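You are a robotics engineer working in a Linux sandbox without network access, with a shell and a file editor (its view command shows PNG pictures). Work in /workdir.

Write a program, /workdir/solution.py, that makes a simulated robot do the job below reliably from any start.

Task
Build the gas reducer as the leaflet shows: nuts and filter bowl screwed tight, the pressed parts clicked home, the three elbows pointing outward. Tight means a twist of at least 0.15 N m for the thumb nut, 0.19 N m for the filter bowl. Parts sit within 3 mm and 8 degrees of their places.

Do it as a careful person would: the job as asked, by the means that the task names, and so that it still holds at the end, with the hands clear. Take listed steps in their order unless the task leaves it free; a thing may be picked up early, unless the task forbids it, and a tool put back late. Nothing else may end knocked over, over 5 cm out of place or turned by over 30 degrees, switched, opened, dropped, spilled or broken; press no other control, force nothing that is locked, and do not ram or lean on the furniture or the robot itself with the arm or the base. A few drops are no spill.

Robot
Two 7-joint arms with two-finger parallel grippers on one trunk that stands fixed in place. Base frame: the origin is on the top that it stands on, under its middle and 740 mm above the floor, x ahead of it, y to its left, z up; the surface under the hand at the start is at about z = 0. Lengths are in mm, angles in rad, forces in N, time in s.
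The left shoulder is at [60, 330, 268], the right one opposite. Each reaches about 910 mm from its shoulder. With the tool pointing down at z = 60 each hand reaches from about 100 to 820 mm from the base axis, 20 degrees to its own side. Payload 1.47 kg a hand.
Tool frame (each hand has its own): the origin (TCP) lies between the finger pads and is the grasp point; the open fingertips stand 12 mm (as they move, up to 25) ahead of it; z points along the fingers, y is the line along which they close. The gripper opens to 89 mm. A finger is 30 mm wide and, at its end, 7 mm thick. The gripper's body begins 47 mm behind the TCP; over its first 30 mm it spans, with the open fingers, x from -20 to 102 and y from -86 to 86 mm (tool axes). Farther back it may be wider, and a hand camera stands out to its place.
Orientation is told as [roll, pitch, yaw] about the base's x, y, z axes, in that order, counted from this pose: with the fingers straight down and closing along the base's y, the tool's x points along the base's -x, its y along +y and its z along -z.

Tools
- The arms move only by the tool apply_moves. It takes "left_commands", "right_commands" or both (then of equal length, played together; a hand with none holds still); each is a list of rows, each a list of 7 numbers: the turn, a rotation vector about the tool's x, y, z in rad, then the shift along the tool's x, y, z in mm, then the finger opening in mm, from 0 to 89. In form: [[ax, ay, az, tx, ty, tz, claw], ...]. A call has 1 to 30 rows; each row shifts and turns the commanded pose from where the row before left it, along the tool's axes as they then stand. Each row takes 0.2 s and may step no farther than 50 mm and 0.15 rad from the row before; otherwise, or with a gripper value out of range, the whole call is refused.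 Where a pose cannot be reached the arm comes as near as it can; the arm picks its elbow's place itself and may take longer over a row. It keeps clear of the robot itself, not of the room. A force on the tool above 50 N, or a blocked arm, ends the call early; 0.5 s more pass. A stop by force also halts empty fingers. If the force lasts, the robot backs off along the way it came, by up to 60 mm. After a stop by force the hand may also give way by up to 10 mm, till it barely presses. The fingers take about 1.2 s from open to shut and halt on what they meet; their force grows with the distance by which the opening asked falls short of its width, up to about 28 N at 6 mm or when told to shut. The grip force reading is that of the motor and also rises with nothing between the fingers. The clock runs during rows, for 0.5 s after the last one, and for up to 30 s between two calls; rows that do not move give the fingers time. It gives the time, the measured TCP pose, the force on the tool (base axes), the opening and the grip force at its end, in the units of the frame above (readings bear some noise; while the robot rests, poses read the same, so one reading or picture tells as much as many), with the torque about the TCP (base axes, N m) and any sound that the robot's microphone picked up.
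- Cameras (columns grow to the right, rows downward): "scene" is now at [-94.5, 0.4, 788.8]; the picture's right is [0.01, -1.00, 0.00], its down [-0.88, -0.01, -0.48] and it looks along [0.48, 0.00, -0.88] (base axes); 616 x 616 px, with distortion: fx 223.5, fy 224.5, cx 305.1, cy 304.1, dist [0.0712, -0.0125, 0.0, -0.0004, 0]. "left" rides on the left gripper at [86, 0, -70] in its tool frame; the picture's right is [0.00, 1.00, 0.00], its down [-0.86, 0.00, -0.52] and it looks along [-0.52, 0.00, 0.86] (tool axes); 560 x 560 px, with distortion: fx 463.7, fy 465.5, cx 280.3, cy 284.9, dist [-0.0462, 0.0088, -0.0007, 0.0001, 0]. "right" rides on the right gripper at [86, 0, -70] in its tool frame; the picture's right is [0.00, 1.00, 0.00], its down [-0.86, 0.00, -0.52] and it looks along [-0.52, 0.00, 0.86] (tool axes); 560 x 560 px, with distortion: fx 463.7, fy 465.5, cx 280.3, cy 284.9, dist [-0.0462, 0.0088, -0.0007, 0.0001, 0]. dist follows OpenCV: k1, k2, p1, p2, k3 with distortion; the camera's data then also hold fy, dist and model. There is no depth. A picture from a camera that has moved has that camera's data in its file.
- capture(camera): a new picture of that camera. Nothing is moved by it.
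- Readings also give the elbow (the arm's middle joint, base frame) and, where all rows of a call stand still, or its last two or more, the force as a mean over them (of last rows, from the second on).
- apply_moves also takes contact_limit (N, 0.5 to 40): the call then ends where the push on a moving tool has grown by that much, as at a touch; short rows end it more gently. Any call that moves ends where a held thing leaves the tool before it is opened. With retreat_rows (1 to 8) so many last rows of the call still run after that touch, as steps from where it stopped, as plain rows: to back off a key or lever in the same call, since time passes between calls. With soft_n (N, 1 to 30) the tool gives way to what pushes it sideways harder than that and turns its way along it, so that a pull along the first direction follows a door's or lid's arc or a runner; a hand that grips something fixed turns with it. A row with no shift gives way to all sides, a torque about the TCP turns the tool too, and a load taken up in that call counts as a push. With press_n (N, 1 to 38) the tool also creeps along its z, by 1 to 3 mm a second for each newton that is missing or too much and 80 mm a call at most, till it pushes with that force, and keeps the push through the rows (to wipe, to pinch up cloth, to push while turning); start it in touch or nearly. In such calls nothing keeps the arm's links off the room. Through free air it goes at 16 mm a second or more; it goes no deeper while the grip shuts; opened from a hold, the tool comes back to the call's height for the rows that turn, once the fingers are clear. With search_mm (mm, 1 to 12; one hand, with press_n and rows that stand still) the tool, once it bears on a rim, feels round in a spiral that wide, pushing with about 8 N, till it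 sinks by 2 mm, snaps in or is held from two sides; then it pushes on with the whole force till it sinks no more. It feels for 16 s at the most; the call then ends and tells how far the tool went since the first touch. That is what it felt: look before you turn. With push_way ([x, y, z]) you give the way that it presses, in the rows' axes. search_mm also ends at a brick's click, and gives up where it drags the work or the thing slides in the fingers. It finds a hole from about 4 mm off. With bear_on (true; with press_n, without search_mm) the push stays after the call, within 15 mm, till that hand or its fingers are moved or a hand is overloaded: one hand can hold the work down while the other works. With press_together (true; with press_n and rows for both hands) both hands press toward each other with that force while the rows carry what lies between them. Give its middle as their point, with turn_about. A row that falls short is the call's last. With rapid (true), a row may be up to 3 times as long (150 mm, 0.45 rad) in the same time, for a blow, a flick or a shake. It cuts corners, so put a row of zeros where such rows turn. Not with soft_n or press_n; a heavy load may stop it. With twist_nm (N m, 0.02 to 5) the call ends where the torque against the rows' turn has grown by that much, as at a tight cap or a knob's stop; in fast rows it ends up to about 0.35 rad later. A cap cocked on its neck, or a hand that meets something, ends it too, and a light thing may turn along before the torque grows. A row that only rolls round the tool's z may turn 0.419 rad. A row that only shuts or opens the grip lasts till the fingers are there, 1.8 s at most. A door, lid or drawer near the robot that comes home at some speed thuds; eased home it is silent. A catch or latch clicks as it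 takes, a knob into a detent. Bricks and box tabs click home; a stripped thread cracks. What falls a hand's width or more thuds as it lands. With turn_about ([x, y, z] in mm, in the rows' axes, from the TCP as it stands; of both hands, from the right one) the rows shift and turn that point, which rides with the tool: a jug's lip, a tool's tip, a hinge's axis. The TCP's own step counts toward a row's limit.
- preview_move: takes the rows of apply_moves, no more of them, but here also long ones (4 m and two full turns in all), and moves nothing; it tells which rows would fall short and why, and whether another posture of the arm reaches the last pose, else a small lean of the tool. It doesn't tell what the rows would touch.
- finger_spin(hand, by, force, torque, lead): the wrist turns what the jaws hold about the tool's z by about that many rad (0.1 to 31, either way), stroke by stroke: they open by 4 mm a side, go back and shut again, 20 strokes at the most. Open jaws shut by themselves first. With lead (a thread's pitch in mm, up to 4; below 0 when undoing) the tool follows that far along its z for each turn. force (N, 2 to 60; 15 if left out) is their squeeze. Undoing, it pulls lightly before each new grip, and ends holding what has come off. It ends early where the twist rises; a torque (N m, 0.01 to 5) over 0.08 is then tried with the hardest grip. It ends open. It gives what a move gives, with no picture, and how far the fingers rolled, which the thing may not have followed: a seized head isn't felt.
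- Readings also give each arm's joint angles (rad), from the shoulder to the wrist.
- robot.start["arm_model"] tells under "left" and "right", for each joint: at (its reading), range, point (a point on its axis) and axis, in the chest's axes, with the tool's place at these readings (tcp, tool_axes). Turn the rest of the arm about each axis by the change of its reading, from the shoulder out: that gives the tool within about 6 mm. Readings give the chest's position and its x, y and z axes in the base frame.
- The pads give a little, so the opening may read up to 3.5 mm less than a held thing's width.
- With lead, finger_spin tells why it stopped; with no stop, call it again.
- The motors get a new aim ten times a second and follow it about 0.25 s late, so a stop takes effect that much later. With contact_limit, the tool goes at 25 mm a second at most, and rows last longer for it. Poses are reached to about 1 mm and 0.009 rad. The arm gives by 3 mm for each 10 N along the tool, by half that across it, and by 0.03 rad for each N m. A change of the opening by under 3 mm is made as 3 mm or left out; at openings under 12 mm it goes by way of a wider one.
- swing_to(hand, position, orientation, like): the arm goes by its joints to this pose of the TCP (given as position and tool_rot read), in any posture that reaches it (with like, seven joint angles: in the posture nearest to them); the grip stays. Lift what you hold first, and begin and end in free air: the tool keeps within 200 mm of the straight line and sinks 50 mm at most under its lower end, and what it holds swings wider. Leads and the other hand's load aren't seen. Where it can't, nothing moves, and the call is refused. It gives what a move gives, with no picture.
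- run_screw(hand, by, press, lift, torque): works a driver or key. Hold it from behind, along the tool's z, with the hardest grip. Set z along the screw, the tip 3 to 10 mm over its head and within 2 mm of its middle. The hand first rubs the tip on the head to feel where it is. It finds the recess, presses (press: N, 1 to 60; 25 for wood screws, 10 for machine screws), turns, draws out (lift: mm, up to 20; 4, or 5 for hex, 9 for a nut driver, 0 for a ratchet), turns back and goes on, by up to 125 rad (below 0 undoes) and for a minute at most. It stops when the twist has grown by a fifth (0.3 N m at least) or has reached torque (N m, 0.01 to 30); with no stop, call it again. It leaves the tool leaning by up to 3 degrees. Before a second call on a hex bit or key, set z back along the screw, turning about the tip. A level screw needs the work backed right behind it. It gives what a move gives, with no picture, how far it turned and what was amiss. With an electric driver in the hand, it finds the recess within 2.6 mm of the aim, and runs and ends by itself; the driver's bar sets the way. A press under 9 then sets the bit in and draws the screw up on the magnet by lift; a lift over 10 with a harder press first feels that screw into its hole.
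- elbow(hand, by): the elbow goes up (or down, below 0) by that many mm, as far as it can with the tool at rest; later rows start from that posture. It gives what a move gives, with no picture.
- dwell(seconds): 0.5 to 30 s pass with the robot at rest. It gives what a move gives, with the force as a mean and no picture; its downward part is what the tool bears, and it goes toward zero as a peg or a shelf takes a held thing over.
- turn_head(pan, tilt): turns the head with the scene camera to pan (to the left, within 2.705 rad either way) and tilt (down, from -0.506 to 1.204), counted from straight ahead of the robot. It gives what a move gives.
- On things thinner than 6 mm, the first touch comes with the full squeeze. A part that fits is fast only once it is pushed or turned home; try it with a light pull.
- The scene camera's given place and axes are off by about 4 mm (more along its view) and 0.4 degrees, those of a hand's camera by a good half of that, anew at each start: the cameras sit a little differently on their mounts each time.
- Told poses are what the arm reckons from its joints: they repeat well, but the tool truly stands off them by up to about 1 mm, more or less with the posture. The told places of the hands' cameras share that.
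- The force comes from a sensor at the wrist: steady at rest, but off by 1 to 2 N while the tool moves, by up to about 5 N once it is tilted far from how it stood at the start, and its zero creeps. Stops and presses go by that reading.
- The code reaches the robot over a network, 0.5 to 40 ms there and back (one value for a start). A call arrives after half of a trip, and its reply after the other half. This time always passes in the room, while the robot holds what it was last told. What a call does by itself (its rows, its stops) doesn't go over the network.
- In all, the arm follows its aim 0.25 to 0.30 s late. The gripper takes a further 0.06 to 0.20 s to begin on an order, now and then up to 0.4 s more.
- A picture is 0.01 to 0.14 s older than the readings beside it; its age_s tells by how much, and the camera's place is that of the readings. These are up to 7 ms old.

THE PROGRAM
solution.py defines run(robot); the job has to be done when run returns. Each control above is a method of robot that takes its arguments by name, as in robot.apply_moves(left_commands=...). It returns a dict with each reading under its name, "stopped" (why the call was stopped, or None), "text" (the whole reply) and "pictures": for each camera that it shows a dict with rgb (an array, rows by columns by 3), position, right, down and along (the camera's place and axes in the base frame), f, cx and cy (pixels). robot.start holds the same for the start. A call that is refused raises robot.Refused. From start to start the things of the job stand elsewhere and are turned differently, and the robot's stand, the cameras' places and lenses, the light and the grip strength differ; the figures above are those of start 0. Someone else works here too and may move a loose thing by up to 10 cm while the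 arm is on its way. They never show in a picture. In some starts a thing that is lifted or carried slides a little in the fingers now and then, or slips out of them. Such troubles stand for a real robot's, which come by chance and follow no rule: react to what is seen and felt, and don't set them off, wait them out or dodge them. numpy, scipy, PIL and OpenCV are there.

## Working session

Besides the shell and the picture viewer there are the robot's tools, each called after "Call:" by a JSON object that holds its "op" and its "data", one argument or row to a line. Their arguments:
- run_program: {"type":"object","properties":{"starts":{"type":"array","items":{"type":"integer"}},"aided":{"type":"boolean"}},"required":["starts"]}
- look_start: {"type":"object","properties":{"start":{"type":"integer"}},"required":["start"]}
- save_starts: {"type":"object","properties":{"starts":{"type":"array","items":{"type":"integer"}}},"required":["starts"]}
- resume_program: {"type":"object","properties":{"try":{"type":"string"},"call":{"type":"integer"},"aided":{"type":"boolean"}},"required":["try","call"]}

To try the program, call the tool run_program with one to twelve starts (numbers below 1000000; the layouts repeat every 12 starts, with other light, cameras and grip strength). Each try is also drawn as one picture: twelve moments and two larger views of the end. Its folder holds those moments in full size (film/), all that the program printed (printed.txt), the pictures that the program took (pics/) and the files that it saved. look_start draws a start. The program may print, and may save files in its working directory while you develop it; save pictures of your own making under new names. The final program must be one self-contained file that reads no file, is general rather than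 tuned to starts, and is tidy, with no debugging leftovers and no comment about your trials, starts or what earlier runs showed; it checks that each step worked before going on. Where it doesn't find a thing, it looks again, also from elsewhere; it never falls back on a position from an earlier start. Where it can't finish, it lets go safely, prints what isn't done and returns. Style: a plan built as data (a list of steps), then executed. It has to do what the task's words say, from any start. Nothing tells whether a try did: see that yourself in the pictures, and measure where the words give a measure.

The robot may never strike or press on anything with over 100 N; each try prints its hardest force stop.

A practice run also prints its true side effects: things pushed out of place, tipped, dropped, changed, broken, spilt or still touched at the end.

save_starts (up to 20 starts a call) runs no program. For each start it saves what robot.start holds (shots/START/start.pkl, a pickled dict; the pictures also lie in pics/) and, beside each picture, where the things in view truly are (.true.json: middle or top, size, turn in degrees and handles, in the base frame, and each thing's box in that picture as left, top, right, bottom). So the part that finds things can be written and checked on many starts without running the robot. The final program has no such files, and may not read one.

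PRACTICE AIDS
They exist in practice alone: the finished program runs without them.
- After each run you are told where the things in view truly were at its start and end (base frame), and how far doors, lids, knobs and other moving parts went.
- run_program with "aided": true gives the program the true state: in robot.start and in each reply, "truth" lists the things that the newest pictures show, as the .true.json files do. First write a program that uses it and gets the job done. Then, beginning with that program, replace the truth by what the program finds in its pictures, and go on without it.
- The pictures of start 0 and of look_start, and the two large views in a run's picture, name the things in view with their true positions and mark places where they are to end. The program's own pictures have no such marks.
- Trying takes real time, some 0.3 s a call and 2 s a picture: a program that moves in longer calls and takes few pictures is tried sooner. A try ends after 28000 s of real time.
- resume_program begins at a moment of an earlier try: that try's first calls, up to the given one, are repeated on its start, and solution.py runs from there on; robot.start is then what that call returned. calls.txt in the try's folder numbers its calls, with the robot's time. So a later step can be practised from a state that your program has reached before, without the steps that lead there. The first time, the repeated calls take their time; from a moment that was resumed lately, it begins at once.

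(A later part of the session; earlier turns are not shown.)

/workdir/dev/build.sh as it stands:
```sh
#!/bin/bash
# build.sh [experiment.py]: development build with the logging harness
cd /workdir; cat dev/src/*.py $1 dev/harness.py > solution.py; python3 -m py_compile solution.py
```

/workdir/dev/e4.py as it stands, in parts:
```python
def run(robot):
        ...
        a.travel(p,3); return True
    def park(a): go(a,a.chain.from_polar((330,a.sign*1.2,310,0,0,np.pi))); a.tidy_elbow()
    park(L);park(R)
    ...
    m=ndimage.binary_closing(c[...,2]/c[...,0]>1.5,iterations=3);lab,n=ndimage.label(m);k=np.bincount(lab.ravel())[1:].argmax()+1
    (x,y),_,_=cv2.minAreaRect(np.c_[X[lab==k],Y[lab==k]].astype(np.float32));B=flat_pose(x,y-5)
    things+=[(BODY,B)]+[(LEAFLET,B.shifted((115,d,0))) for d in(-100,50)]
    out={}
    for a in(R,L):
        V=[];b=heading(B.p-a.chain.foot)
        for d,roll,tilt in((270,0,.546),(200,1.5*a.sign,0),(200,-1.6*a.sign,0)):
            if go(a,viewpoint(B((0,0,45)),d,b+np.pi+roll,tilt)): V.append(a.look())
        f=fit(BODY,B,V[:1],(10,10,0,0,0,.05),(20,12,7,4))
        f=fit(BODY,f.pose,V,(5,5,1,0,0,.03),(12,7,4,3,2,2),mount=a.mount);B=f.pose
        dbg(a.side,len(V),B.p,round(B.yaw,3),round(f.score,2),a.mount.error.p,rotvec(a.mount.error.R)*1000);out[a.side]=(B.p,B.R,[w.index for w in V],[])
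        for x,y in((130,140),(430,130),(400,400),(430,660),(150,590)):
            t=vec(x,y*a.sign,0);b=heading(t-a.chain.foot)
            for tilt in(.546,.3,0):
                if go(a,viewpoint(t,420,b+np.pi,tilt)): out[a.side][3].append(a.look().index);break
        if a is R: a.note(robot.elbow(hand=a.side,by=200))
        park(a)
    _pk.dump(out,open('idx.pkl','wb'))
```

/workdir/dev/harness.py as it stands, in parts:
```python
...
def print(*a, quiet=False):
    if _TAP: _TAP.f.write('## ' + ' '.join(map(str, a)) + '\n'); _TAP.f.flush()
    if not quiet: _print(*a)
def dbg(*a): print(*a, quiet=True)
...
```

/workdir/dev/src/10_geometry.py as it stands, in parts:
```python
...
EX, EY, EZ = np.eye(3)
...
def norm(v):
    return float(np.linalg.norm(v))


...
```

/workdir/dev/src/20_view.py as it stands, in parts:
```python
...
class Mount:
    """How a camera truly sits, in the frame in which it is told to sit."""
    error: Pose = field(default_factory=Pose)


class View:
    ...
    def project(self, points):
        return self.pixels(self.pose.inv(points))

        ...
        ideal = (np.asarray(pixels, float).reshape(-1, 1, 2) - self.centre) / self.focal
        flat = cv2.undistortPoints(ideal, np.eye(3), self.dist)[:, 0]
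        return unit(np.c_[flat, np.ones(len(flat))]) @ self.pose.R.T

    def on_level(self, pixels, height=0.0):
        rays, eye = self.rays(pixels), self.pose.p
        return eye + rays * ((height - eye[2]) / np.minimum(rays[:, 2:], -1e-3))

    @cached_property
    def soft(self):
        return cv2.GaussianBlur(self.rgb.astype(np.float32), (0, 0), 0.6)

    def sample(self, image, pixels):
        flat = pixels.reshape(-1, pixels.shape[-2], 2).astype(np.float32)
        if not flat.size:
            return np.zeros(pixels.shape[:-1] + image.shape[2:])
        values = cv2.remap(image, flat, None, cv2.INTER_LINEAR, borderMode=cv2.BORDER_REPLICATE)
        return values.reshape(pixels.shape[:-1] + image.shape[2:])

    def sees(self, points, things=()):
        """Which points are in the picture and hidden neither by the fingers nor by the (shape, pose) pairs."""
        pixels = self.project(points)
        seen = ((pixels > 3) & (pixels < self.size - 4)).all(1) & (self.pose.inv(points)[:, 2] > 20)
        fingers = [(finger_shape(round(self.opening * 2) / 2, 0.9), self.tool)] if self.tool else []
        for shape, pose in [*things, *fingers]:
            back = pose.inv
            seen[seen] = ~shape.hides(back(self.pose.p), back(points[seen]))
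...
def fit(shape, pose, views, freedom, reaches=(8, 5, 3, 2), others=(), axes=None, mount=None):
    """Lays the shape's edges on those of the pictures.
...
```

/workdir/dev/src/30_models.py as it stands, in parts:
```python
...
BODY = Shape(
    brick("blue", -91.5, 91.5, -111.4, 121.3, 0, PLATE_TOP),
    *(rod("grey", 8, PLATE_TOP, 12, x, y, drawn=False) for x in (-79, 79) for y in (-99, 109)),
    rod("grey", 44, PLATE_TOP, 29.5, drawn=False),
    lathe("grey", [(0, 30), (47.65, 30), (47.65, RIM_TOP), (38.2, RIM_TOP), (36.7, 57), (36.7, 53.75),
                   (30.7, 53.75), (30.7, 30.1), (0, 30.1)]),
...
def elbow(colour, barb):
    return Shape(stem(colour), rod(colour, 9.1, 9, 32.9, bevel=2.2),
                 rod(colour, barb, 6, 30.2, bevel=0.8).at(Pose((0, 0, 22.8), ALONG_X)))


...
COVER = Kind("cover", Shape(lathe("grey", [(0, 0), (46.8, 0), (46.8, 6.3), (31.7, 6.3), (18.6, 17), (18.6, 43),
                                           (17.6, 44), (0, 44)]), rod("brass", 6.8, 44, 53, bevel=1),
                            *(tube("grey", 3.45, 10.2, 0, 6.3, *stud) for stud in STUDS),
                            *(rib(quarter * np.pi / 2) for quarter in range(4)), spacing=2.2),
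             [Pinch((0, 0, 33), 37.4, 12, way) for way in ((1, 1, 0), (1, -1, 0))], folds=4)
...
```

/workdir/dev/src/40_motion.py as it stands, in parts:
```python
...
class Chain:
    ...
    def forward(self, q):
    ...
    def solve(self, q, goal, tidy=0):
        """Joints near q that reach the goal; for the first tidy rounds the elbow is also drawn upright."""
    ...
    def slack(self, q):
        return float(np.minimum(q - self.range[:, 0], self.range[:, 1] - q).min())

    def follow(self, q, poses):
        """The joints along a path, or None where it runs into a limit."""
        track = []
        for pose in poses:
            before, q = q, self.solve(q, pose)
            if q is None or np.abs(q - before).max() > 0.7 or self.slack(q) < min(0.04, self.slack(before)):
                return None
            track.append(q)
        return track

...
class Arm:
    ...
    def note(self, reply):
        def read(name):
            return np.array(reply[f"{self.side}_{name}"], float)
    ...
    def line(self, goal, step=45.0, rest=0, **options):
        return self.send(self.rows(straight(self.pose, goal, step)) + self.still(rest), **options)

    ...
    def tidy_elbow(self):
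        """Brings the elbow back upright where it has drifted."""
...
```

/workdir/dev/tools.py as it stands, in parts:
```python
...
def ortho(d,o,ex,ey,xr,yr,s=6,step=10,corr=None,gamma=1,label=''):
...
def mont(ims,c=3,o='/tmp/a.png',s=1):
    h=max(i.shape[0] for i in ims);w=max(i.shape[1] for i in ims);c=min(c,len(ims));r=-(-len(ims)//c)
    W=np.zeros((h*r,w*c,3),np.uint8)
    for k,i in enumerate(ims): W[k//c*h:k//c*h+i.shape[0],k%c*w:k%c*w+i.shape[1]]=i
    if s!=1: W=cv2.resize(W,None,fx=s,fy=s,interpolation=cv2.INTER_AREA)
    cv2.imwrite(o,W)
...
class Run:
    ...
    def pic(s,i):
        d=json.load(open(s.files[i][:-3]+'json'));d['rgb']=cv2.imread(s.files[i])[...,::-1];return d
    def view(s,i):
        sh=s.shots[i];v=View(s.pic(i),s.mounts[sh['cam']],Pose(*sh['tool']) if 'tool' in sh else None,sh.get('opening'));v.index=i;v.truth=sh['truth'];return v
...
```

View /tmp/a.png

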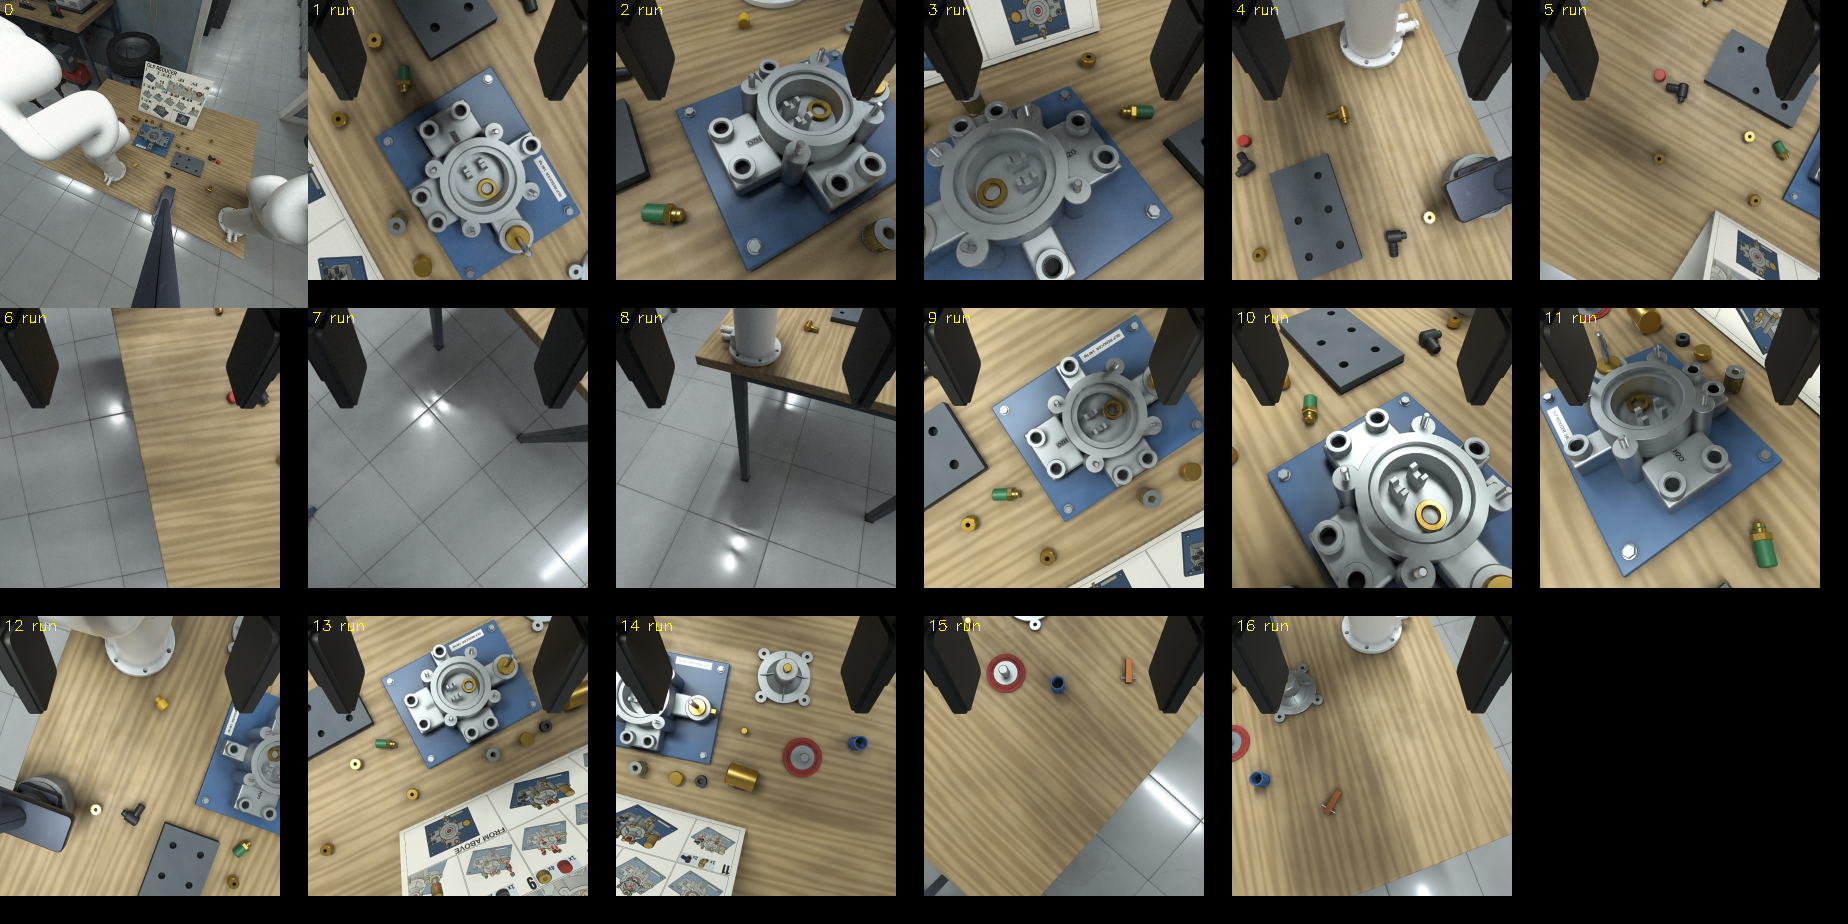

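```bash
cd /workdir; python3 - <<'E'
p='dev/src/40_motion.py';s=open(p).read()
s=s.replace('''        return float(np.minimum(q - self.range[:, 0], self.range[:, 1] - q).min())
''','''        """How far the joints are from their limits, and the wrist from standing over the shoulder."""
        wrist = self.forward(q)[1][5] - self.foot
        return min(*(q - self.range[:, 0]), *(self.range[:, 1] - q), (norm(wrist[:2]) - 100) / 300)
''')
s=s.replace('''        track = []
        for pose in poses:
            before, q = q, self.solve(q, pose)
            if q is None or np.abs(q - before).max() > 0.7 or self.slack(q) < min(0.04, self.slack(before)):''','''        track, least = [], min(0.04, self.slack(q) - 0.005)
        for pose in poses:
            before, q = q, self.solve(q, pose)
            if q is None or np.abs(q - before).max() > 0.7 or self.slack(q) < least:''')
open(p,'w').write(s)
p='dev/e4.py';s=open(p).read()
s=s.replace("(330,a.sign*1.2,310,0,0,np.pi))); a.tidy_elbow()","(430,a.sign*.7,330,0,0,np.pi)))")
s=s.replace("for x,y in((130,140),(430,130),(400,400),(430,660),(150,590)):\n","for x,y in((130,140),(430,130),(400,400),(230,560)):\n            if abs(y*a.sign-B.p[1])>560: continue\n")
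s=s.replace("        if a is R: a.note(robot.elbow(hand=a.side,by=200))\n","")
s=s.replace("        f=fit(BODY,B,V[:1]","        like=a.chain.solve(a.q,a.pose,40);up=(a.chain.forward(like)[1]-a.chain.forward(a.q)[1])[3,2];dbg('elbow',a.q,like,up)\n        if up>3: a.note(robot.elbow(hand=a.side,by=float(up)))\n        f=fit(BODY,B,V[:1]")
open(p,'w').write(s)
E
dev/build.sh dev/e4.py
```

```text
(no output)
```

Call:
{"op": "run_program", "data": {
  "starts": [13,3,4,6,7,9,10,11],
  "aided": true
}}

```text
start 13: the program ran to its end; ended at 78 s after 51 calls; force stops 0; side effects: none; picture: runs/008_start13/film.png
truly, at the start (base frame, mm): valve pin middle [366.0, 371.0, 7.0], turned -64.0 degrees; valve lever middle [242.0, 648.0, 4.0], turned 41.0 degrees; diaphragm middle [392.0, 482.0, 11.0], turned 158.0 degrees; main spring middle [348.0, 571.0, 15.0], turned 10.0 degrees; spring seat middle [472.0, 268.0, 7.0], turned -164.0 degrees; reducer cover middle [257.0, 421.0, 27.0], turned -173.0 degrees; filter element middle [467.0, 200.0, 13.0], turned -158.0 degrees; ring magnet middle [469.0, 312.0, 5.0], turned -173.0 degrees; thumb nut middle [462.0, 43.0, 7.0], turned -22.0 degrees; thumb nut middle [478.0, -144.0, 7.0], turned -14.0 degrees; thumb nut middle [368.0, -21.0, 7.0], turned -154.0 degrees; adjuster cap middle [347.0, -214.0, 7.0], turned -1.0 degrees; filter bowl middle [445.0, 382.0, 19.0], turned 83.0 degrees; water elbow middle [153.0, 38.0, 9.0], turned 75.0 degrees; water elbow middle [359.0, -173.0, 9.0], turned -71.0 degrees; gas elbow middle [174.0, -197.0, 8.0], turned -6.0 degrees
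truly, at the end (base frame, mm): valve pin middle [366.0, 371.0, 7.0], turned -64.0 degrees; valve lever middle [242.0, 648.0, 4.0], turned 41.0 degrees; diaphragm middle [392.0, 482.0, 11.0], turned 158.0 degrees; main spring middle [348.0, 571.0, 15.0], turned 10.0 degrees; spring seat middle [472.0, 268.0, 7.0], turned -164.0 degrees; reducer cover middle [257.0, 421.0, 27.0], turned -173.0 degrees; filter element middle [467.0, 200.0, 13.0], turned -158.0 degrees; ring magnet middle [469.0, 312.0, 5.0], turned -173.0 degrees; thumb nut middle [89.0, 20.0, 7.0], turned -168.0 degrees; thumb nut middle [462.0, 43.0, 7.0], turned -22.0 degrees; thumb nut middle [478.0, -144.0, 7.0], turned -14.0 degrees; thumb nut middle [368.0, -21.0, 7.0], turned -154.0 degrees; adjuster cap middle [347.0, -214.0, 7.0], turned -1.0 degrees; filter bowl middle [445.0, 382.0, 19.0], turned 83.0 degrees; water elbow middle [153.0, 38.0, 9.0], turned 75.0 degrees; water elbow middle [359.0, -173.0, 9.0], turned -71.0 degrees
real 72s, in calls 70s, pictures 14

start 3: the program ran to its end; ended at 76 s after 50 calls; force stops 0; side effects: none; picture: runs/008_start3/film.png
truly, at the start (base frame, mm): valve pin middle [387.0, 286.0, 7.0], turned -27.0 degrees; valve lever middle [175.0, 300.0, 4.0], turned 175.0 degrees; diaphragm middle [220.0, 470.0, 11.0], turned 126.0 degrees; main spring middle [466.0, 154.0, 15.0], turned 151.0 degrees; spring seat middle [337.0, 313.0, 7.0], turned -76.0 degrees; reducer cover middle [358.0, 522.0, 27.0], turned -62.0 degrees; filter element middle [368.0, 387.0, 13.0], turned 39.0 degrees; ring magnet middle [435.0, 313.0, 5.0], turned -144.0 degrees; thumb nut middle [363.0, -229.0, 7.0], turned -166.0 degrees; thumb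 nut middle [368.0, -79.0, 7.0], turned 166.0 degrees; thumb nut middle [347.0, -312.0, 7.0], turned 166.0 degrees; thumb nut middle [372.0, -130.0, 7.0], turned -100.0 degrees; adjuster cap middle [477.0, 51.0, 7.0], turned 84.0 degrees; filter bowl middle [472.0, 421.0, 19.0], turned 179.0 degrees; water elbow middle [147.0, -139.0, 9.0], turned -121.0 degrees; water elbow middle [439.0, -77.0, 9.0], turned -119.0 degrees
truly, at the end (base frame, mm): valve lever middle [175.0, 300.0, 4.0], turned 175.0 degrees; diaphragm middle [220.0, 470.0, 11.0], turned 126.0 degrees; main spring middle [466.0, 154.0, 15.0], turned 151.0 degrees; spring seat middle [337.0, 313.0, 7.0], turned -76.0 degrees; reducer cover middle [358.0, 522.0, 27.0], turned -62.0 degrees; filter element middle [368.0, 387.0, 13.0], turned 39.0 degrees; ring magnet middle [435.0, 313.0, 5.0], turned -144.0 degrees; thumb nut middle [363.0, -229.0, 7.0], turned -166.0 degrees; thumb nut middle [368.0, -79.0, 7.0], turned 166.0 degrees; thumb nut middle [347.0, -312.0, 7.0], turned 166.0 degrees; thumb nut middle [372.0, -130.0, 7.0], turned -100.0 degrees; adjuster cap middle [477.0, 51.0, 7.0], turned 84.0 degrees; filter bowl middle [472.0, 421.0, 19.0], turned 179.0 degrees; water elbow middle [147.0, -139.0, 9.0], turned -121.0 degrees; water elbow middle [439.0, -77.0, 9.0], turned -119.0 degrees; gas elbow middle [160.0, 91.0, 8.0], turned 50.0 degrees
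real 69s, in calls 67s, pictures 14

start 4: the program ran to its end; ended at 75 s after 51 calls; force stops 0; side effects: none; picture: runs/008_start4/film.png
truly, at the start (base frame, mm): valve pin middle [431.0, 526.0, 7.0], turned 172.0 degrees; valve lever middle [262.0, 381.0, 4.0], turned 83.0 degrees; diaphragm middle [254.0, 494.0, 11.0], turned 110.0 degrees; main spring middle [195.0, 83.0, 15.0], turned 133.0 degrees; spring seat middle [164.0, 558.0, 7.0], turned 165.0 degrees; reducer cover middle [341.0, 652.0, 27.0], turned 143.0 degrees; ring magnet middle [437.0, 438.0, 5.0], turned -14.0 degrees; thumb nut middle [373.0, -151.0, 7.0], turned 161.0 degrees; thumb nut middle [191.0, -210.0, 7.0], turned 102.0 degrees; thumb nut middle [370.0, 32.0, 7.0], turned -48.0 degrees; thumb nut middle [457.0, 120.0, 7.0], turned 31.0 degrees; adjuster cap middle [442.0, -44.0, 7.0], turned -32.0 degrees; filter bowl middle [370.0, 413.0, 19.0], turned -35.0 degrees; water elbow middle [180.0, -27.0, 9.0], turned 83.0 degrees; water elbow middle [229.0, 168.0, 9.0], turned -84.0 degrees; gas elbow middle [165.0, 216.0, 8.0], turned 9.0 degrees
truly, at the end (base frame, mm): valve pin middle [431.0, 526.0, 7.0], turned 172.0 degrees; valve lever middle [262.0, 381.0, 4.0], turned 83.0 degrees; diaphragm middle [254.0, 494.0, 11.0], turned 110.0 degrees; main spring middle [195.0, 83.0, 15.0], turned 133.0 degrees; spring seat middle [164.0, 558.0, 7.0], turned 165.0 degrees; reducer cover middle [341.0, 652.0, 27.0], turned 143.0 degrees; filter element middle [154.0, 441.0, 13.0], turned -13.0 degrees; ring magnet middle [437.0, 438.0, 5.0], turned -14.0 degrees; thumb nut middle [373.0, -151.0, 7.0], turned 161.0 degrees; thumb nut middle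 [191.0, -210.0, 7.0], turned 102.0 degrees; thumb nut middle [370.0, 32.0, 7.0], turned -48.0 degrees; thumb nut middle [457.0, 120.0, 7.0], turned 31.0 degrees; adjuster cap middle [442.0, -44.0, 7.0], turned -32.0 degrees; filter bowl middle [370.0, 413.0, 19.0], turned -35.0 degrees; water elbow middle [180.0, -27.0, 9.0], turned 83.0 degrees; water elbow middle [229.0, 168.0, 9.0], turned -84.0 degrees
real 69s, in calls 68s, pictures 14

start 6: the program ran to its end; ended at 74 s after 50 calls; force stops 0; side effects: none; picture: runs/008_start6/film.png
truly, at the start (base frame, mm): valve lever middle [97.0, 220.0, 4.0], turned -69.0 degrees; diaphragm middle [142.0, 127.0, 11.0], turned 129.0 degrees; main spring middle [386.0, -187.0, 15.0], turned 12.0 degrees; spring seat middle [33.0, 189.0, 7.0], turned -140.0 degrees; reducer cover middle [328.0, 413.0, 27.0], turned -25.0 degrees; filter element middle [357.0, 218.0, 13.0], turned 23.0 degrees; ring magnet middle [522.0, 264.0, 5.0], turned -71.0 degrees; thumb nut middle [428.0, -229.0, 7.0], turned -84.0 degrees; thumb nut middle [521.0, -306.0, 7.0], turned 123.0 degrees; thumb nut middle [418.0, -286.0, 7.0], turned -175.0 degrees; thumb nut middle [134.0, -1.0, 7.0], turned -20.0 degrees; adjuster cap middle [519.0, -362.0, 7.0], turned -65.0 degrees; filter bowl middle [475.0, 117.0, 19.0], turned 113.0 degrees; water elbow middle [385.0, -364.0, 9.0], turned 23.0 degrees; water elbow middle [351.0, -292.0, 9.0], turned -139.0 degrees; temperature sensor middle [125.0, -89.0, 8.0], turned 155.0 degrees
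truly, at the end (base frame, mm): valve pin middle [345.0, 267.0, 7.0], turned 179.0 degrees; valve lever middle [97.0, 220.0, 4.0], turned -69.0 degrees; diaphragm middle [142.0, 127.0, 11.0], turned 129.0 degrees; main spring middle [386.0, -187.0, 15.0], turned 12.0 degrees; spring seat middle [33.0, 189.0, 7.0], turned -140.0 degrees; reducer cover middle [328.0, 413.0, 27.0], turned -25.0 degrees; filter element middle [357.0, 218.0, 13.0], turned 23.0 degrees; ring magnet middle [522.0, 264.0, 5.0], turned -71.0 degrees; thumb nut middle [428.0, -229.0, 7.0], turned -84.0 degrees; thumb nut middle [521.0, -306.0, 7.0], turned 123.0 degrees; thumb nut middle [418.0, -286.0, 7.0], turned -175.0 degrees; thumb nut middle [134.0, -1.0, 7.0], turned -20.0 degrees; adjuster cap middle [519.0, -362.0, 7.0], turned -65.0 degrees; filter bowl middle [475.0, 117.0, 19.0], turned 113.0 degrees; water elbow middle [385.0, -364.0, 9.0], turned 23.0 degrees; water elbow middle [351.0, -292.0, 9.0], turned -139.0 degrees
real 70s, in calls 68s, pictures 14

start 7: the program ran to its end; ended at 73 s after 44 calls; force stops 0; side effects: none; picture: runs/008_start7/film.png
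truly, at the start (base frame, mm): valve pin middle [376.0, 339.0, 7.0], turned 37.0 degrees; valve lever middle [355.0, 282.0, 4.0], turned 11.0 degrees; diaphragm middle [293.0, 415.0, 11.0], turned 30.0 degrees; main spring middle [424.0, 549.0, 15.0], turned 50.0 degrees; spring seat middle [427.0, 310.0, 7.0], turned 3.0 degrees; reducer cover middle [545.0, 422.0, 27.0], turned -178.0 degrees; filter element middle [200.0, 89.0, 13.0], turned 81.0 degrees; ring magnet middle [152.0, 301.0, 5.0], turned -90.0 degrees; thumb nut middle [401.0, -268.0, 7.0], turned -23.0 degrees; thumb nut middle [481.0, 32.0, 7.0], turned 161.0 degrees; thumb nut middle [387.0, -109.0, 7.0], turned -127.0 degrees; thumb nut middle [372.0, -372.0, 7.0], turned -156.0 degrees; adjuster cap middle [260.0, -280.0, 7.0], turned -161.0 degrees; filter bowl middle [218.0, 234.0, 19.0], turned 52.0 degrees; water elbow middle [426.0, -165.0, 9.0], turned 50.0 degrees; water elbow middle [521.0, -208.0, 9.0], turned 51.0 degrees
truly, at the end (base frame, mm): valve pin middle [376.0, 339.0, 7.0], turned 37.0 degrees; valve lever middle [355.0, 282.0, 4.0], turned 11.0 degrees; diaphragm middle [293.0, 415.0, 11.0], turned 30.0 degrees; main spring middle [424.0, 549.0, 15.0], turned 50.0 degrees; spring seat middle [427.0, 310.0, 7.0], turned 3.0 degrees; reducer cover middle [545.0, 422.0, 27.0], turned -178.0 degrees; filter element middle [200.0, 89.0, 13.0], turned 81.0 degrees; ring magnet middle [152.0, 301.0, 5.0], turned -90.0 degrees; thumb nut middle [401.0, -268.0, 7.0], turned -23.0 degrees; thumb nut middle [481.0, 32.0, 7.0], turned 161.0 degrees; thumb nut middle [387.0, -109.0, 7.0], turned -127.0 degrees; thumb nut middle [372.0, -372.0, 7.0], turned -156.0 degrees; adjuster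 cap middle [260.0, -280.0, 7.0], turned -161.0 degrees; filter bowl middle [218.0, 234.0, 19.0], turned 52.0 degrees; water elbow middle [426.0, -165.0, 9.0], turned 50.0 degrees; water elbow middle [521.0, -208.0, 9.0], turned 51.0 degrees
real 67s, in calls 65s, pictures 12

start 9: the program ran to its end; ended at 76 s after 46 calls; force stops 0; side effects: none; picture: runs/008_start9/film.png
truly, at the start (base frame, mm): valve pin middle [344.0, 345.0, 7.0], turned 179.0 degrees; valve lever middle [387.0, 261.0, 4.0], turned -89.0 degrees; main spring middle [147.0, 108.0, 15.0], turned 16.0 degrees; spring seat middle [191.0, 257.0, 7.0], turned 176.0 degrees; reducer cover middle [450.0, 483.0, 27.0], turned 87.0 degrees; filter element middle [269.0, 301.0, 13.0], turned -74.0 degrees; ring magnet middle [211.0, 157.0, 5.0], turned 125.0 degrees; thumb nut middle [475.0, 98.0, 7.0], turned 177.0 degrees; thumb nut middle [511.0, -314.0, 7.0], turned -95.0 degrees; thumb nut middle [360.0, -109.0, 7.0], turned -96.0 degrees; thumb nut middle [28.0, -134.0, 7.0], turned 58.0 degrees; adjuster cap middle [149.0, 6.0, 7.0], turned 122.0 degrees; filter bowl middle [471.0, -2.0, 19.0], turned 146.0 degrees; water elbow middle [453.0, -87.0, 9.0], turned 10.0 degrees; water elbow middle [327.0, -24.0, 12.0], turned 80.0 degrees; gas elbow middle [193.0, -317.0, 8.0], turned 25.0 degrees
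truly, at the end (base frame, mm): valve lever middle [387.0, 261.0, 4.0], turned -89.0 degrees; diaphragm middle [182.0, 464.0, 11.0], turned 33.0 degrees; main spring middle [147.0, 108.0, 15.0], turned 16.0 degrees; spring seat middle [191.0, 257.0, 7.0], turned 176.0 degrees; reducer cover middle [450.0, 483.0, 27.0], turned 87.0 degrees; filter element middle [269.0, 301.0, 13.0], turned -74.0 degrees; ring magnet middle [211.0, 157.0, 5.0], turned 125.0 degrees; thumb nut middle [475.0, 98.0, 7.0], turned 177.0 degrees; thumb nut middle [511.0, -314.0, 7.0], turned -95.0 degrees; thumb nut middle [360.0, -109.0, 7.0], turned -96.0 degrees; thumb nut middle [28.0, -134.0, 7.0], turned 58.0 degrees; adjuster cap middle [149.0, 6.0, 7.0], turned 122.0 degrees; filter bowl middle [471.0, -2.0, 19.0], turned 146.0 degrees; water elbow middle [453.0, -87.0, 9.0], turned 10.0 degrees; water elbow middle [327.0, -24.0, 12.0], turned 80.0 degrees; gas elbow middle [193.0, -317.0, 8.0], turned 25.0 degrees
real 68s, in calls 66s, pictures 12

start 10: the program ran to its end; ended at 77 s after 50 calls; force stops 0; side effects: none; picture: runs/008_start10/film.png
truly, at the start (base frame, mm): valve pin middle [294.0, 261.0, 7.0], turned -162.0 degrees; valve lever middle [236.0, 369.0, 4.0], turned -12.0 degrees; diaphragm middle [137.0, -4.0, 11.0], turned 91.0 degrees; main spring middle [467.0, -47.0, 15.0], turned 76.0 degrees; spring seat middle [397.0, 267.0, 7.0], turned 27.0 degrees; reducer cover middle [149.0, 137.0, 27.0], turned -139.0 degrees; filter element middle [369.0, 130.0, 13.0], turned 31.0 degrees; ring magnet middle [349.0, 244.0, 5.0], turned -78.0 degrees; thumb nut middle [197.0, -120.0, 7.0], turned 34.0 degrees; thumb nut middle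 [442.0, -248.0, 7.0], turned 167.0 degrees; thumb nut middle [420.0, -313.0, 7.0], turned -122.0 degrees; thumb nut middle [146.0, -194.0, 7.0], turned -107.0 degrees; adjuster cap middle [234.0, -465.0, 7.0], turned 46.0 degrees; filter bowl middle [533.0, 179.0, 19.0], turned 126.0 degrees; water elbow middle [206.0, -400.0, 9.0], turned -173.0 degrees; water elbow middle [356.0, -537.0, 9.0], turned -90.0 degrees
truly, at the end (base frame, mm): valve lever middle [236.0, 369.0, 4.0], turned -12.0 degrees; diaphragm middle [137.0, -4.0, 11.0], turned 91.0 degrees; main spring middle [467.0, -47.0, 15.0], turned 76.0 degrees; spring seat middle [397.0, 267.0, 7.0], turned 27.0 degrees; reducer cover middle [149.0, 137.0, 27.0], turned -139.0 degrees; filter element middle [369.0, 130.0, 13.0], turned 31.0 degrees; ring magnet middle [349.0, 244.0, 5.0], turned -78.0 degrees; thumb nut middle [197.0, -120.0, 7.0], turned 34.0 degrees; thumb nut middle [442.0, -248.0, 7.0], turned 167.0 degrees; thumb nut middle [420.0, -313.0, 7.0], turned -122.0 degrees; thumb nut middle [146.0, -194.0, 7.0], turned -107.0 degrees; adjuster cap middle [234.0, -465.0, 7.0], turned 46.0 degrees; filter bowl middle [533.0, 179.0, 19.0], turned 126.0 degrees; water elbow middle [206.0, -400.0, 9.0], turned -173.0 degrees; water elbow middle [356.0, -537.0, 9.0], turned -90.0 degrees; gas elbow middle [391.0, -221.0, 8.0], turned 9.0 degrees
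real 71s, in calls 69s, pictures 14

start 11: the program ran to its end; ended at 76 s after 50 calls; force stops 0; side effects: none; picture: runs/008_start11/film.png
truly, at the start (base frame, mm): valve pin middle [499.0, 345.0, 7.0], turned 5.0 degrees; valve lever middle [263.0, 364.0, 4.0], turned -142.0 degrees; diaphragm middle [133.0, 195.0, 11.0], turned -33.0 degrees; main spring middle [395.0, 504.0, 15.0], turned -141.0 degrees; spring seat middle [489.0, 172.0, 7.0], turned -6.0 degrees; reducer cover middle [374.0, 364.0, 27.0], turned -93.0 degrees; filter element middle [239.0, 25.0, 13.0], turned 7.0 degrees; thumb nut middle [417.0, -344.0, 7.0], turned 42.0 degrees; thumb nut middle [453.0, 117.0, 7.0], turned 104.0 degrees; thumb nut middle [106.0, -123.0, 7.0], turned 74.0 degrees; thumb nut middle [169.0, -84.0, 7.0], turned -8.0 degrees; adjuster cap middle [155.0, 55.0, 7.0], turned -20.0 degrees; filter bowl middle [333.0, 271.0, 19.0], turned 14.0 degrees; water elbow middle [200.0, -364.0, 9.0], turned -130.0 degrees; water elbow middle [401.0, -154.0, 9.0], turned 120.0 degrees; gas elbow middle [81.0, -53.0, 8.0], turned 64.0 degrees
truly, at the end (base frame, mm): valve lever middle [263.0, 364.0, 4.0], turned -142.0 degrees; diaphragm middle [133.0, 195.0, 11.0], turned -33.0 degrees; main spring middle [395.0, 504.0, 15.0], turned -141.0 degrees; spring seat middle [489.0, 172.0, 7.0], turned -6.0 degrees; reducer cover middle [374.0, 364.0, 27.0], turned -93.0 degrees; filter element middle [239.0, 25.0, 13.0], turned 7.0 degrees; ring magnet middle [149.0, 487.0, 5.0], turned 110.0 degrees; thumb nut middle [417.0, -344.0, 7.0], turned 42.0 degrees; thumb nut middle [106.0, -123.0, 7.0], turned 74.0 degrees; thumb nut middle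 [169.0, -84.0, 7.0], turned -8.0 degrees; adjuster cap middle [155.0, 55.0, 7.0], turned -20.0 degrees; filter bowl middle [333.0, 271.0, 19.0], turned 14.0 degrees; water elbow middle [200.0, -364.0, 9.0], turned -130.0 degrees; water elbow middle [401.0, -154.0, 9.0], turned 120.0 degrees; gas elbow middle [81.0, -53.0, 8.0], turned 64.0 degrees; temperature sensor middle [126.0, -179.0, 8.0], turned 94.0 degrees
real 71s, in calls 69s, pictures 14
```

```bash
cd /workdir; grep -hE "##|elbow \{|swing|short" runs/008_start{3,4,6}/log.txt | cut -c1-230; grep -h "## [lr][ei][fg]" runs/008_start{13,7,9,10,11}/log.txt
```

```text
## elbow [ 0.25  0.12  0.72  2.19 -0.1   0.87 -1.49] [ 0.95  0.09  0.    2.19 -0.    0.86 -1.56] 0.7358536611329782
## right 3 [343.97  37.77   0.6 ] -0.002 0.17 [-0.54 -1.05  3.42] [-3.65  2.42 -0.11]
## no route right [ 116.84 -175.71  315.52]
## elbow [ 0.87 -0.09 -0.03  2.4  -0.01  0.84 -1.54] [ 0.85 -0.09 -0.    2.4  -0.01  0.84 -1.55] -0.004672341143987069
## left 3 [345.1   39.05   0.57] 0.003 0.17 [ 1.17 -0.63  1.19] [-6.38 -4.77 -3.52]
## no route left [116.85 175.71 315.52]
## no route left [143.8  102.53 315.29]
## no route left [207.39 529.39 315.52]
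## real 69s, in calls 67s, pictures 14
## elbow [ 0.34  0.49  0.85  1.82 -0.43  1.02 -1.28] [ 1.07  0.34  0.    1.84 -0.    0.96 -1.57] 15.773029948445071
16 t31.3 elbow {'hand':'right','by':15.773029948445071} -> [321.0,153.3,145.9] [0.002,0.0,-0.498] [-0.3,-0.2,0.1] [0.04,-0.04,0.0] 88.9 0.0 q[0.6,0.4,0.6,1.8,-0.3,1.0,-1.4] 
## right 3 [337.82 144.49   0.19] -0.033 0.14 [-0.67 -0.56 -0.61] [-4.49  0.36 -0.23]
## no route right [ 116.83 -175.71  315.52]
## elbow [-0.05 -0.44  0.69  2.62  0.35  0.9  -1.83] [ 0.64 -0.34  0.    2.64 -0.    0.85 -1.54] 11.187484992826057
37 t60.3 elbow {'hand':'left','by':11.187484992826057} -> [327.1,129.9,146.3] [0.004,-0.002,0.952] [-0.2,0.2,0.0] [-0.02,-0.03,0.0] 88.9 0.1 q[0.1,-0.4,0.5,2.6,0.2,0.9,-1.7] 
## left 3 [341.95 145.93  -0.81] -0.03 0.15 [ 0.39  0.58 -2.12] [ 3.65 -2.11 -1.94]
## no route left [116.85 175.71 315.52]
## no route left [207.39 529.39 315.52]
## real 69s, in calls 68s, pictures 14
## elbow [ 0.08 -0.21  0.69  2.47  0.18  0.84 -1.7 ] [ 0.78 -0.16  0.    2.47  0.    0.83 -1.56] 2.703273462970401
## right 3 [345.72 -69.18  -0.22] 0.001 0.14 [-0.34 -0.65 -0.28] [ 0.75 -2.41 -2.26]
## no route right [ 116.8  -175.7   315.52]
## no route right [ 207.36 -529.41  315.52]
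## elbow [ 0.06  0.29  0.98  2.07 -0.3   0.93 -1.33] [ 0.98  0.17  0.    2.08 -0.    0.89 -1.55] 7.821097106437833
39 t61.1 elbow {'hand':'left','by':7.821097106437833} -> [331.5,-79.5,146.3] [0.002,-0.002,0.599] [-0.1,0.0,0.3] [-0.01,-0.02,-0.01] 88.7 0.1 q[0.1,0.3,0.9,2.1,-0.3,0.9,-1.4] 
## left 3 [345.54 -67.91  -0.35] 0.0 0.15 [-0.38  0.26  1.7 ] [-2.52 -3.35 -2.34]
## no route left [116.82 175.7  315.52]
## real 70s, in calls 68s, pictures 14
## right 3 [344.07 137.71  -0.82] -0.016 0.13 [0.25 0.25 0.46] [ 5.86 -5.05 -1.86]
## left 3 [344.38 137.39  -0.79] -0.038 0.13 [0.41 0.17 1.97] [-1.09 -1.78  0.62]
## right 3 [299.09 165.84  -0.27] 0.022 0.13 [ 0.42  0.4  -0.16] [ 1.74 -1.81 -0.44]
## left 2 [297.52 168.    -0.25] 0.004 0.09 [-0.16 -0.54 -0.12] [-1.61  1.02  0.58]
## right 3 [302.51 170.36  -0.26] 0.017 0.15 [-0.39 -0.33  1.92] [-2.25  3.25  2.35]
## left 2 [300.23 171.61  -0.24] 0.017 0.09 [-0.26  0.24  0.36] [ 1.86 -0.37 -0.16]
## right 3 [296.77  14.92  -0.47] 0.025 0.1 [0.66 0.45 1.99] [ 0.97 -2.01  0.49]
## left 3 [298.31  14.07  -0.78] 0.042 0.12 [-0.23 -0.52 -0.5 ] [-1.08  1.31  1.09]
## right 3 [349.23  31.78  -0.49] 0.027 0.16 [ 0.45  1.44 -2.58] [ 4.37 -1.26 -0.9 ]
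## left 3 [348.17  31.8   -0.65] 0.046 0.13 [ 1.42 -0.03 -0.18] [ 0.17 -1.2  -1.07]
```

```bash
cd /workdir; cat >> dev/tools.py <<'E'
KN={k.name:k for k in list(globals().values()) if isinstance(k,Kind)};KN['reducer cover']=COVER
def truths(r):
    T=[]
    for sh in r.shots:
        for t in sh['truth'] or []:
            if not any(t['name']==u['name'] and norm(np.subtract(t['centre'],u['centre']))<5 for u in T): T.append(t)
    return T
E
cat > /tmp/t.py <<'E'
exec(open('/workdir/dev/tools.py').read())
ims=[]
for s in(13,3,4,6,7,9,10,11):
    r=Run(8,s);o=[]
    for i in range(len(r.shots)):
        c=np.log(r.view(i).soft[::4,::4].reshape(-1,3)+8);a,b=c[:,0]-c[:,1],c[:,1]-c[:,2];g=(a>0)&(a<.45)&(b>.2)&(b<.7)
        o.append(f"{r.shots[i]['cam'][0]}{np.exp(np.median(c[g,1])):.0f},{np.median(a[g])*100:.0f},{np.median(b[g])*100:.0f}")
    print(s,len(truths(r)),*o)
    if s in(13,4,7,10):
        v=r.view(0);im=ortho(r.pic(0),np.zeros(3),-EY,EX,(-800,700),(-100,1300),s=.3,step=1e4);ims.append(im)
for s,i in((13,12),(4,5),(7,9),(10,4)):
    v=Run(8,s).view(i);ims.append(cv2.resize(v.rgb[...,::-1],(420,420)))
for s,i in((13,12),(4,5),(7,9),(10,4)):
    v=Run(8,s).view(i);c=np.log(cv2.GaussianBlur(v.soft,(0,0),.8)+8);a,b=c[...,0]-c[...,1],c[...,1]-c[...,2]
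    ims.append(cv2.resize(np.clip(np.dstack([128-(b-np.median(b))*300,128+(b-np.median(b))*300,128+(a-np.median(a))*600]),0,255).astype(np.uint8),(420,420)))
mont(ims,4)
E
python3 /tmp/t.py
```

```text
13 19 s141,14,27 r146,17,27 r147,17,26 r157,17,28 r151,17,26 r151,17,28 r138,17,27 l181,16,26 l178,16,26 l172,16,27 l171,16,25 l164,16,25 l150,16,27 l150,16,27
3 17 s151,13,25 r149,12,26 r147,12,26 r141,13,28 r163,12,26 r158,12,26 r156,12,26 l146,15,25 l139,15,25 l139,15,26 l146,15,24 l141,15,25 l133,15,26 l133,15,26
4 21 s148,9,24 r154,18,28 r137,18,28 r126,18,28 r143,18,27 r141,18,28 r143,18,28 l194,16,25 l183,16,25 l165,16,26 l189,16,25 l201,16,25 l157,16,27 l161,17,25
6 18 s152,14,28 r163,12,25 r160,12,25 r149,13,26 r148,12,24 r151,12,25 r166,12,25 r159,12,24 l157,12,26 l142,13,27 l141,13,27 l153,12,25 l145,13,27 l156,13,27
7 17 s161,23,32 r128,15,28 r131,15,28 r120,15,29 r112,15,28 r118,15,29 l159,14,26 l153,14,26 l150,14,26 l140,14,27 l148,14,27 l162,14,27
9 18 s149,16,32 r189,17,30 r189,17,30 r185,17,31 r170,17,30 r179,17,31 l172,17,31 l166,18,32 l159,17,30 l157,17,31 l164,17,32 l167,17,32
10 17 s157,16,31 r151,17,30 r165,17,30 r158,17,30 r156,17,29 r140,17,30 r154,17,30 l152,17,29 l154,17,28 l148,17,29 l140,17,29 l150,17,29 l160,17,29 l144,17,28
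11 19 s166,12,27 r147,15,30 r119,16,29 r120,17,32 r153,15,29 r157,15,30 r171,15,29 l160,12,25 l174,12,25 l156,13,27 l162,12,24 l168,12,25 l167,12,26 l166,12,26
```

View /tmp/a.png

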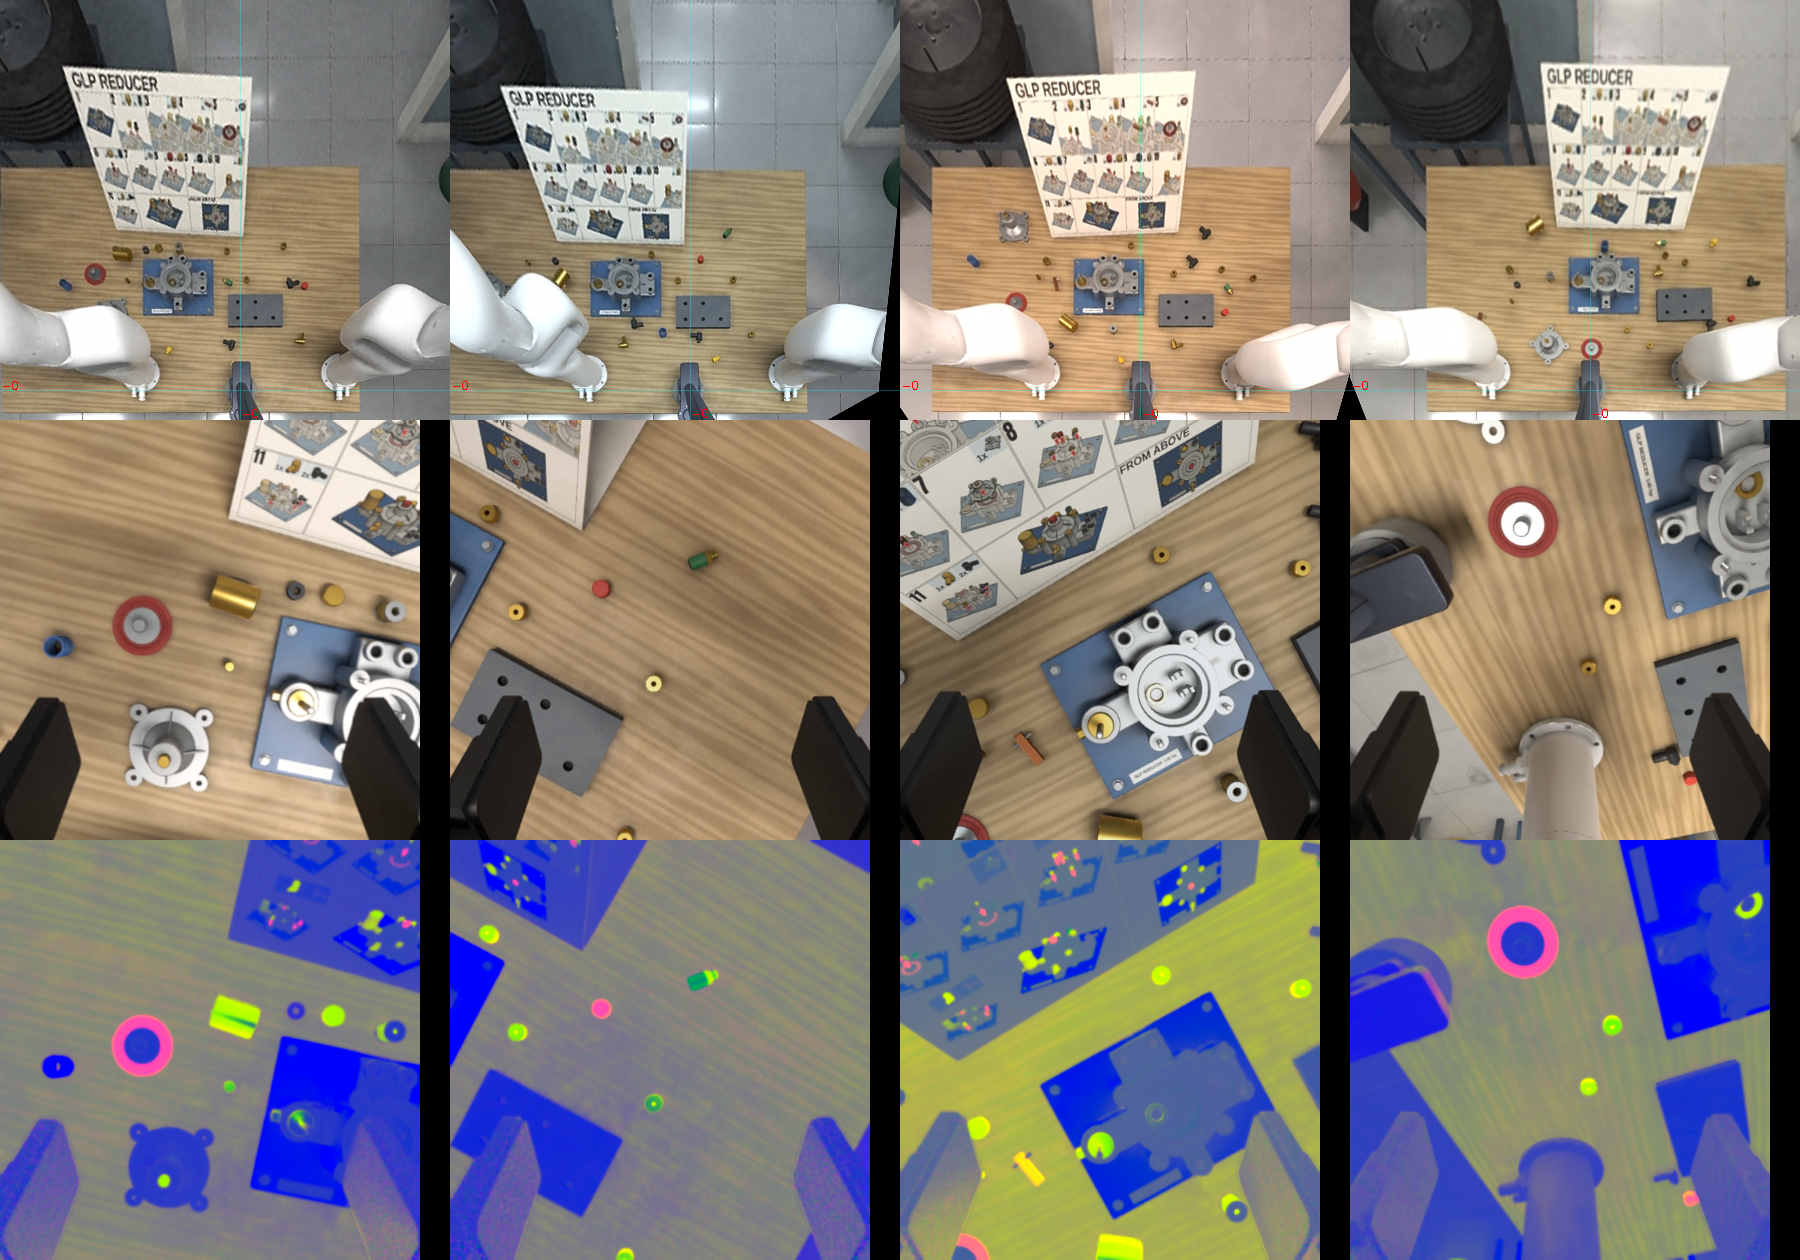

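```bash
cd /workdir; python3 - <<'E'
p='dev/src/20_view.py';s=open(p).read()
s=s.replace('''    def sample(self, image''','''    @cached_property
    def tints(self):
        """Lightness, red over green and green over blue: logarithms, counted from those of the table's wood."""
        red, green, blue = np.log(cv2.GaussianBlur(self.soft, (0, 0), 0.6) + 8).transpose(2, 0, 1)
        tints = np.dstack([green, red - green, green - blue])
        wooden = (np.abs(tints - (5.0, 0.16, 0.28)) < (0.7, 0.1, 0.1)).all(2)
        if wooden.mean() > 0.08:
            self.mount.wood = np.median(tints[wooden], axis=0)
        return (tints - self.mount.wood).astype(np.float32)

    def sample(self, image''')
s=s.replace('''    """How a camera truly sits, in the frame in which it is told to sit."""
    error: Pose = field(default_factory=Pose)
''','''    """How a camera truly sits, in the frame in which it is told to sit, and how it shows the table's wood."""
    error: Pose = field(default_factory=Pose)
    wood: tuple = (5.0, 0.16, 0.28)
''')
open(p,'w').write(s)
E
cat > /tmp/t.py <<'E'
exec(open('/workdir/dev/tools.py').read())
S={}
for s in(13,3,4,6,7,9,10,11):
    r=Run(8,s);T=truths(r)
    for i in range(1,len(r.shots)):
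        v=r.view(i);t=v.tints;w=(np.abs(t[...,1])<.08)&(np.abs(t[...,2])<.12)&(t[...,0]>-1);S.setdefault('wood',[]).append(t[ndimage.binary_erosion(w,iterations=5)][::200])
        m=ndimage.binary_erosion(~w,iterations=2)
        for p in T:
            c=np.array([p['centre']])
            if not v.sees(c+np.array([[0,0,0],[20,0,0],[-20,0,0],[0,20,0],[0,-20,0]])).all(): continue
            u=v.project(c)[0];R=max(p['size'])*.45*464/norm(v.pose.p-c[0]);k=np.zeros(m.shape,np.uint8);cv2.circle(k,tuple(u.round().astype(int).tolist()),int(R),1,-1)
            S.setdefault(p['name'],[]).append(t[m&(k>0)][::max(1,int(R*R/60))])
        if i in(1,4,5): S.setdefault('all',[]).append(t[m][::30])
ims=[]
for n,x in S.items():
    x=np.vstack(x);im=np.zeros((260,400,3),np.uint8)
    for off,(u,v_) in((0,(x[:,1]*100+70,190-x[:,2]*100)),(200,(x[:,0]*55+135,190-x[:,2]*100))):
        h=np.histogram2d(v_,u,(260,200),((0,260),(0,200)))[0];im[:,off:off+200]=(np.log1p(h)/np.log1p(h.max())*200+55*(h>0))[...,None]
    for g in np.arange(-.5,1.6,.5): cv2.line(im,(0,int(190-g*100)),(400,int(190-g*100)),(0,90,0) if g else(0,0,160));cv2.line(im,(int(70+g*100),0),(int(70+g*100),260),(0,90,0) if g else(0,0,160)) if g<1.2 else 0
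    for g in(-2,-1,0,1): cv2.line(im,(335+55*g,0),(335+55*g,260),(0,90,0) if g else(0,0,160))
    cv2.putText(im,n,(3,14),0,.5,(0,255,255));ims.append(im)
    if n=='wood': print(np.cov(x.T)*1e4,x.std(0))
mont([i for i,n in zip(ims,S) if n not in('gas elbow','valve pin')],4)
E
python3 /tmp/t.py
```

```text
[[259.92 -11.81 -14.44]
 [-11.81   1.38   1.95]
 [-14.44   1.95   5.2 ]] [0.16 0.01 0.02]
```

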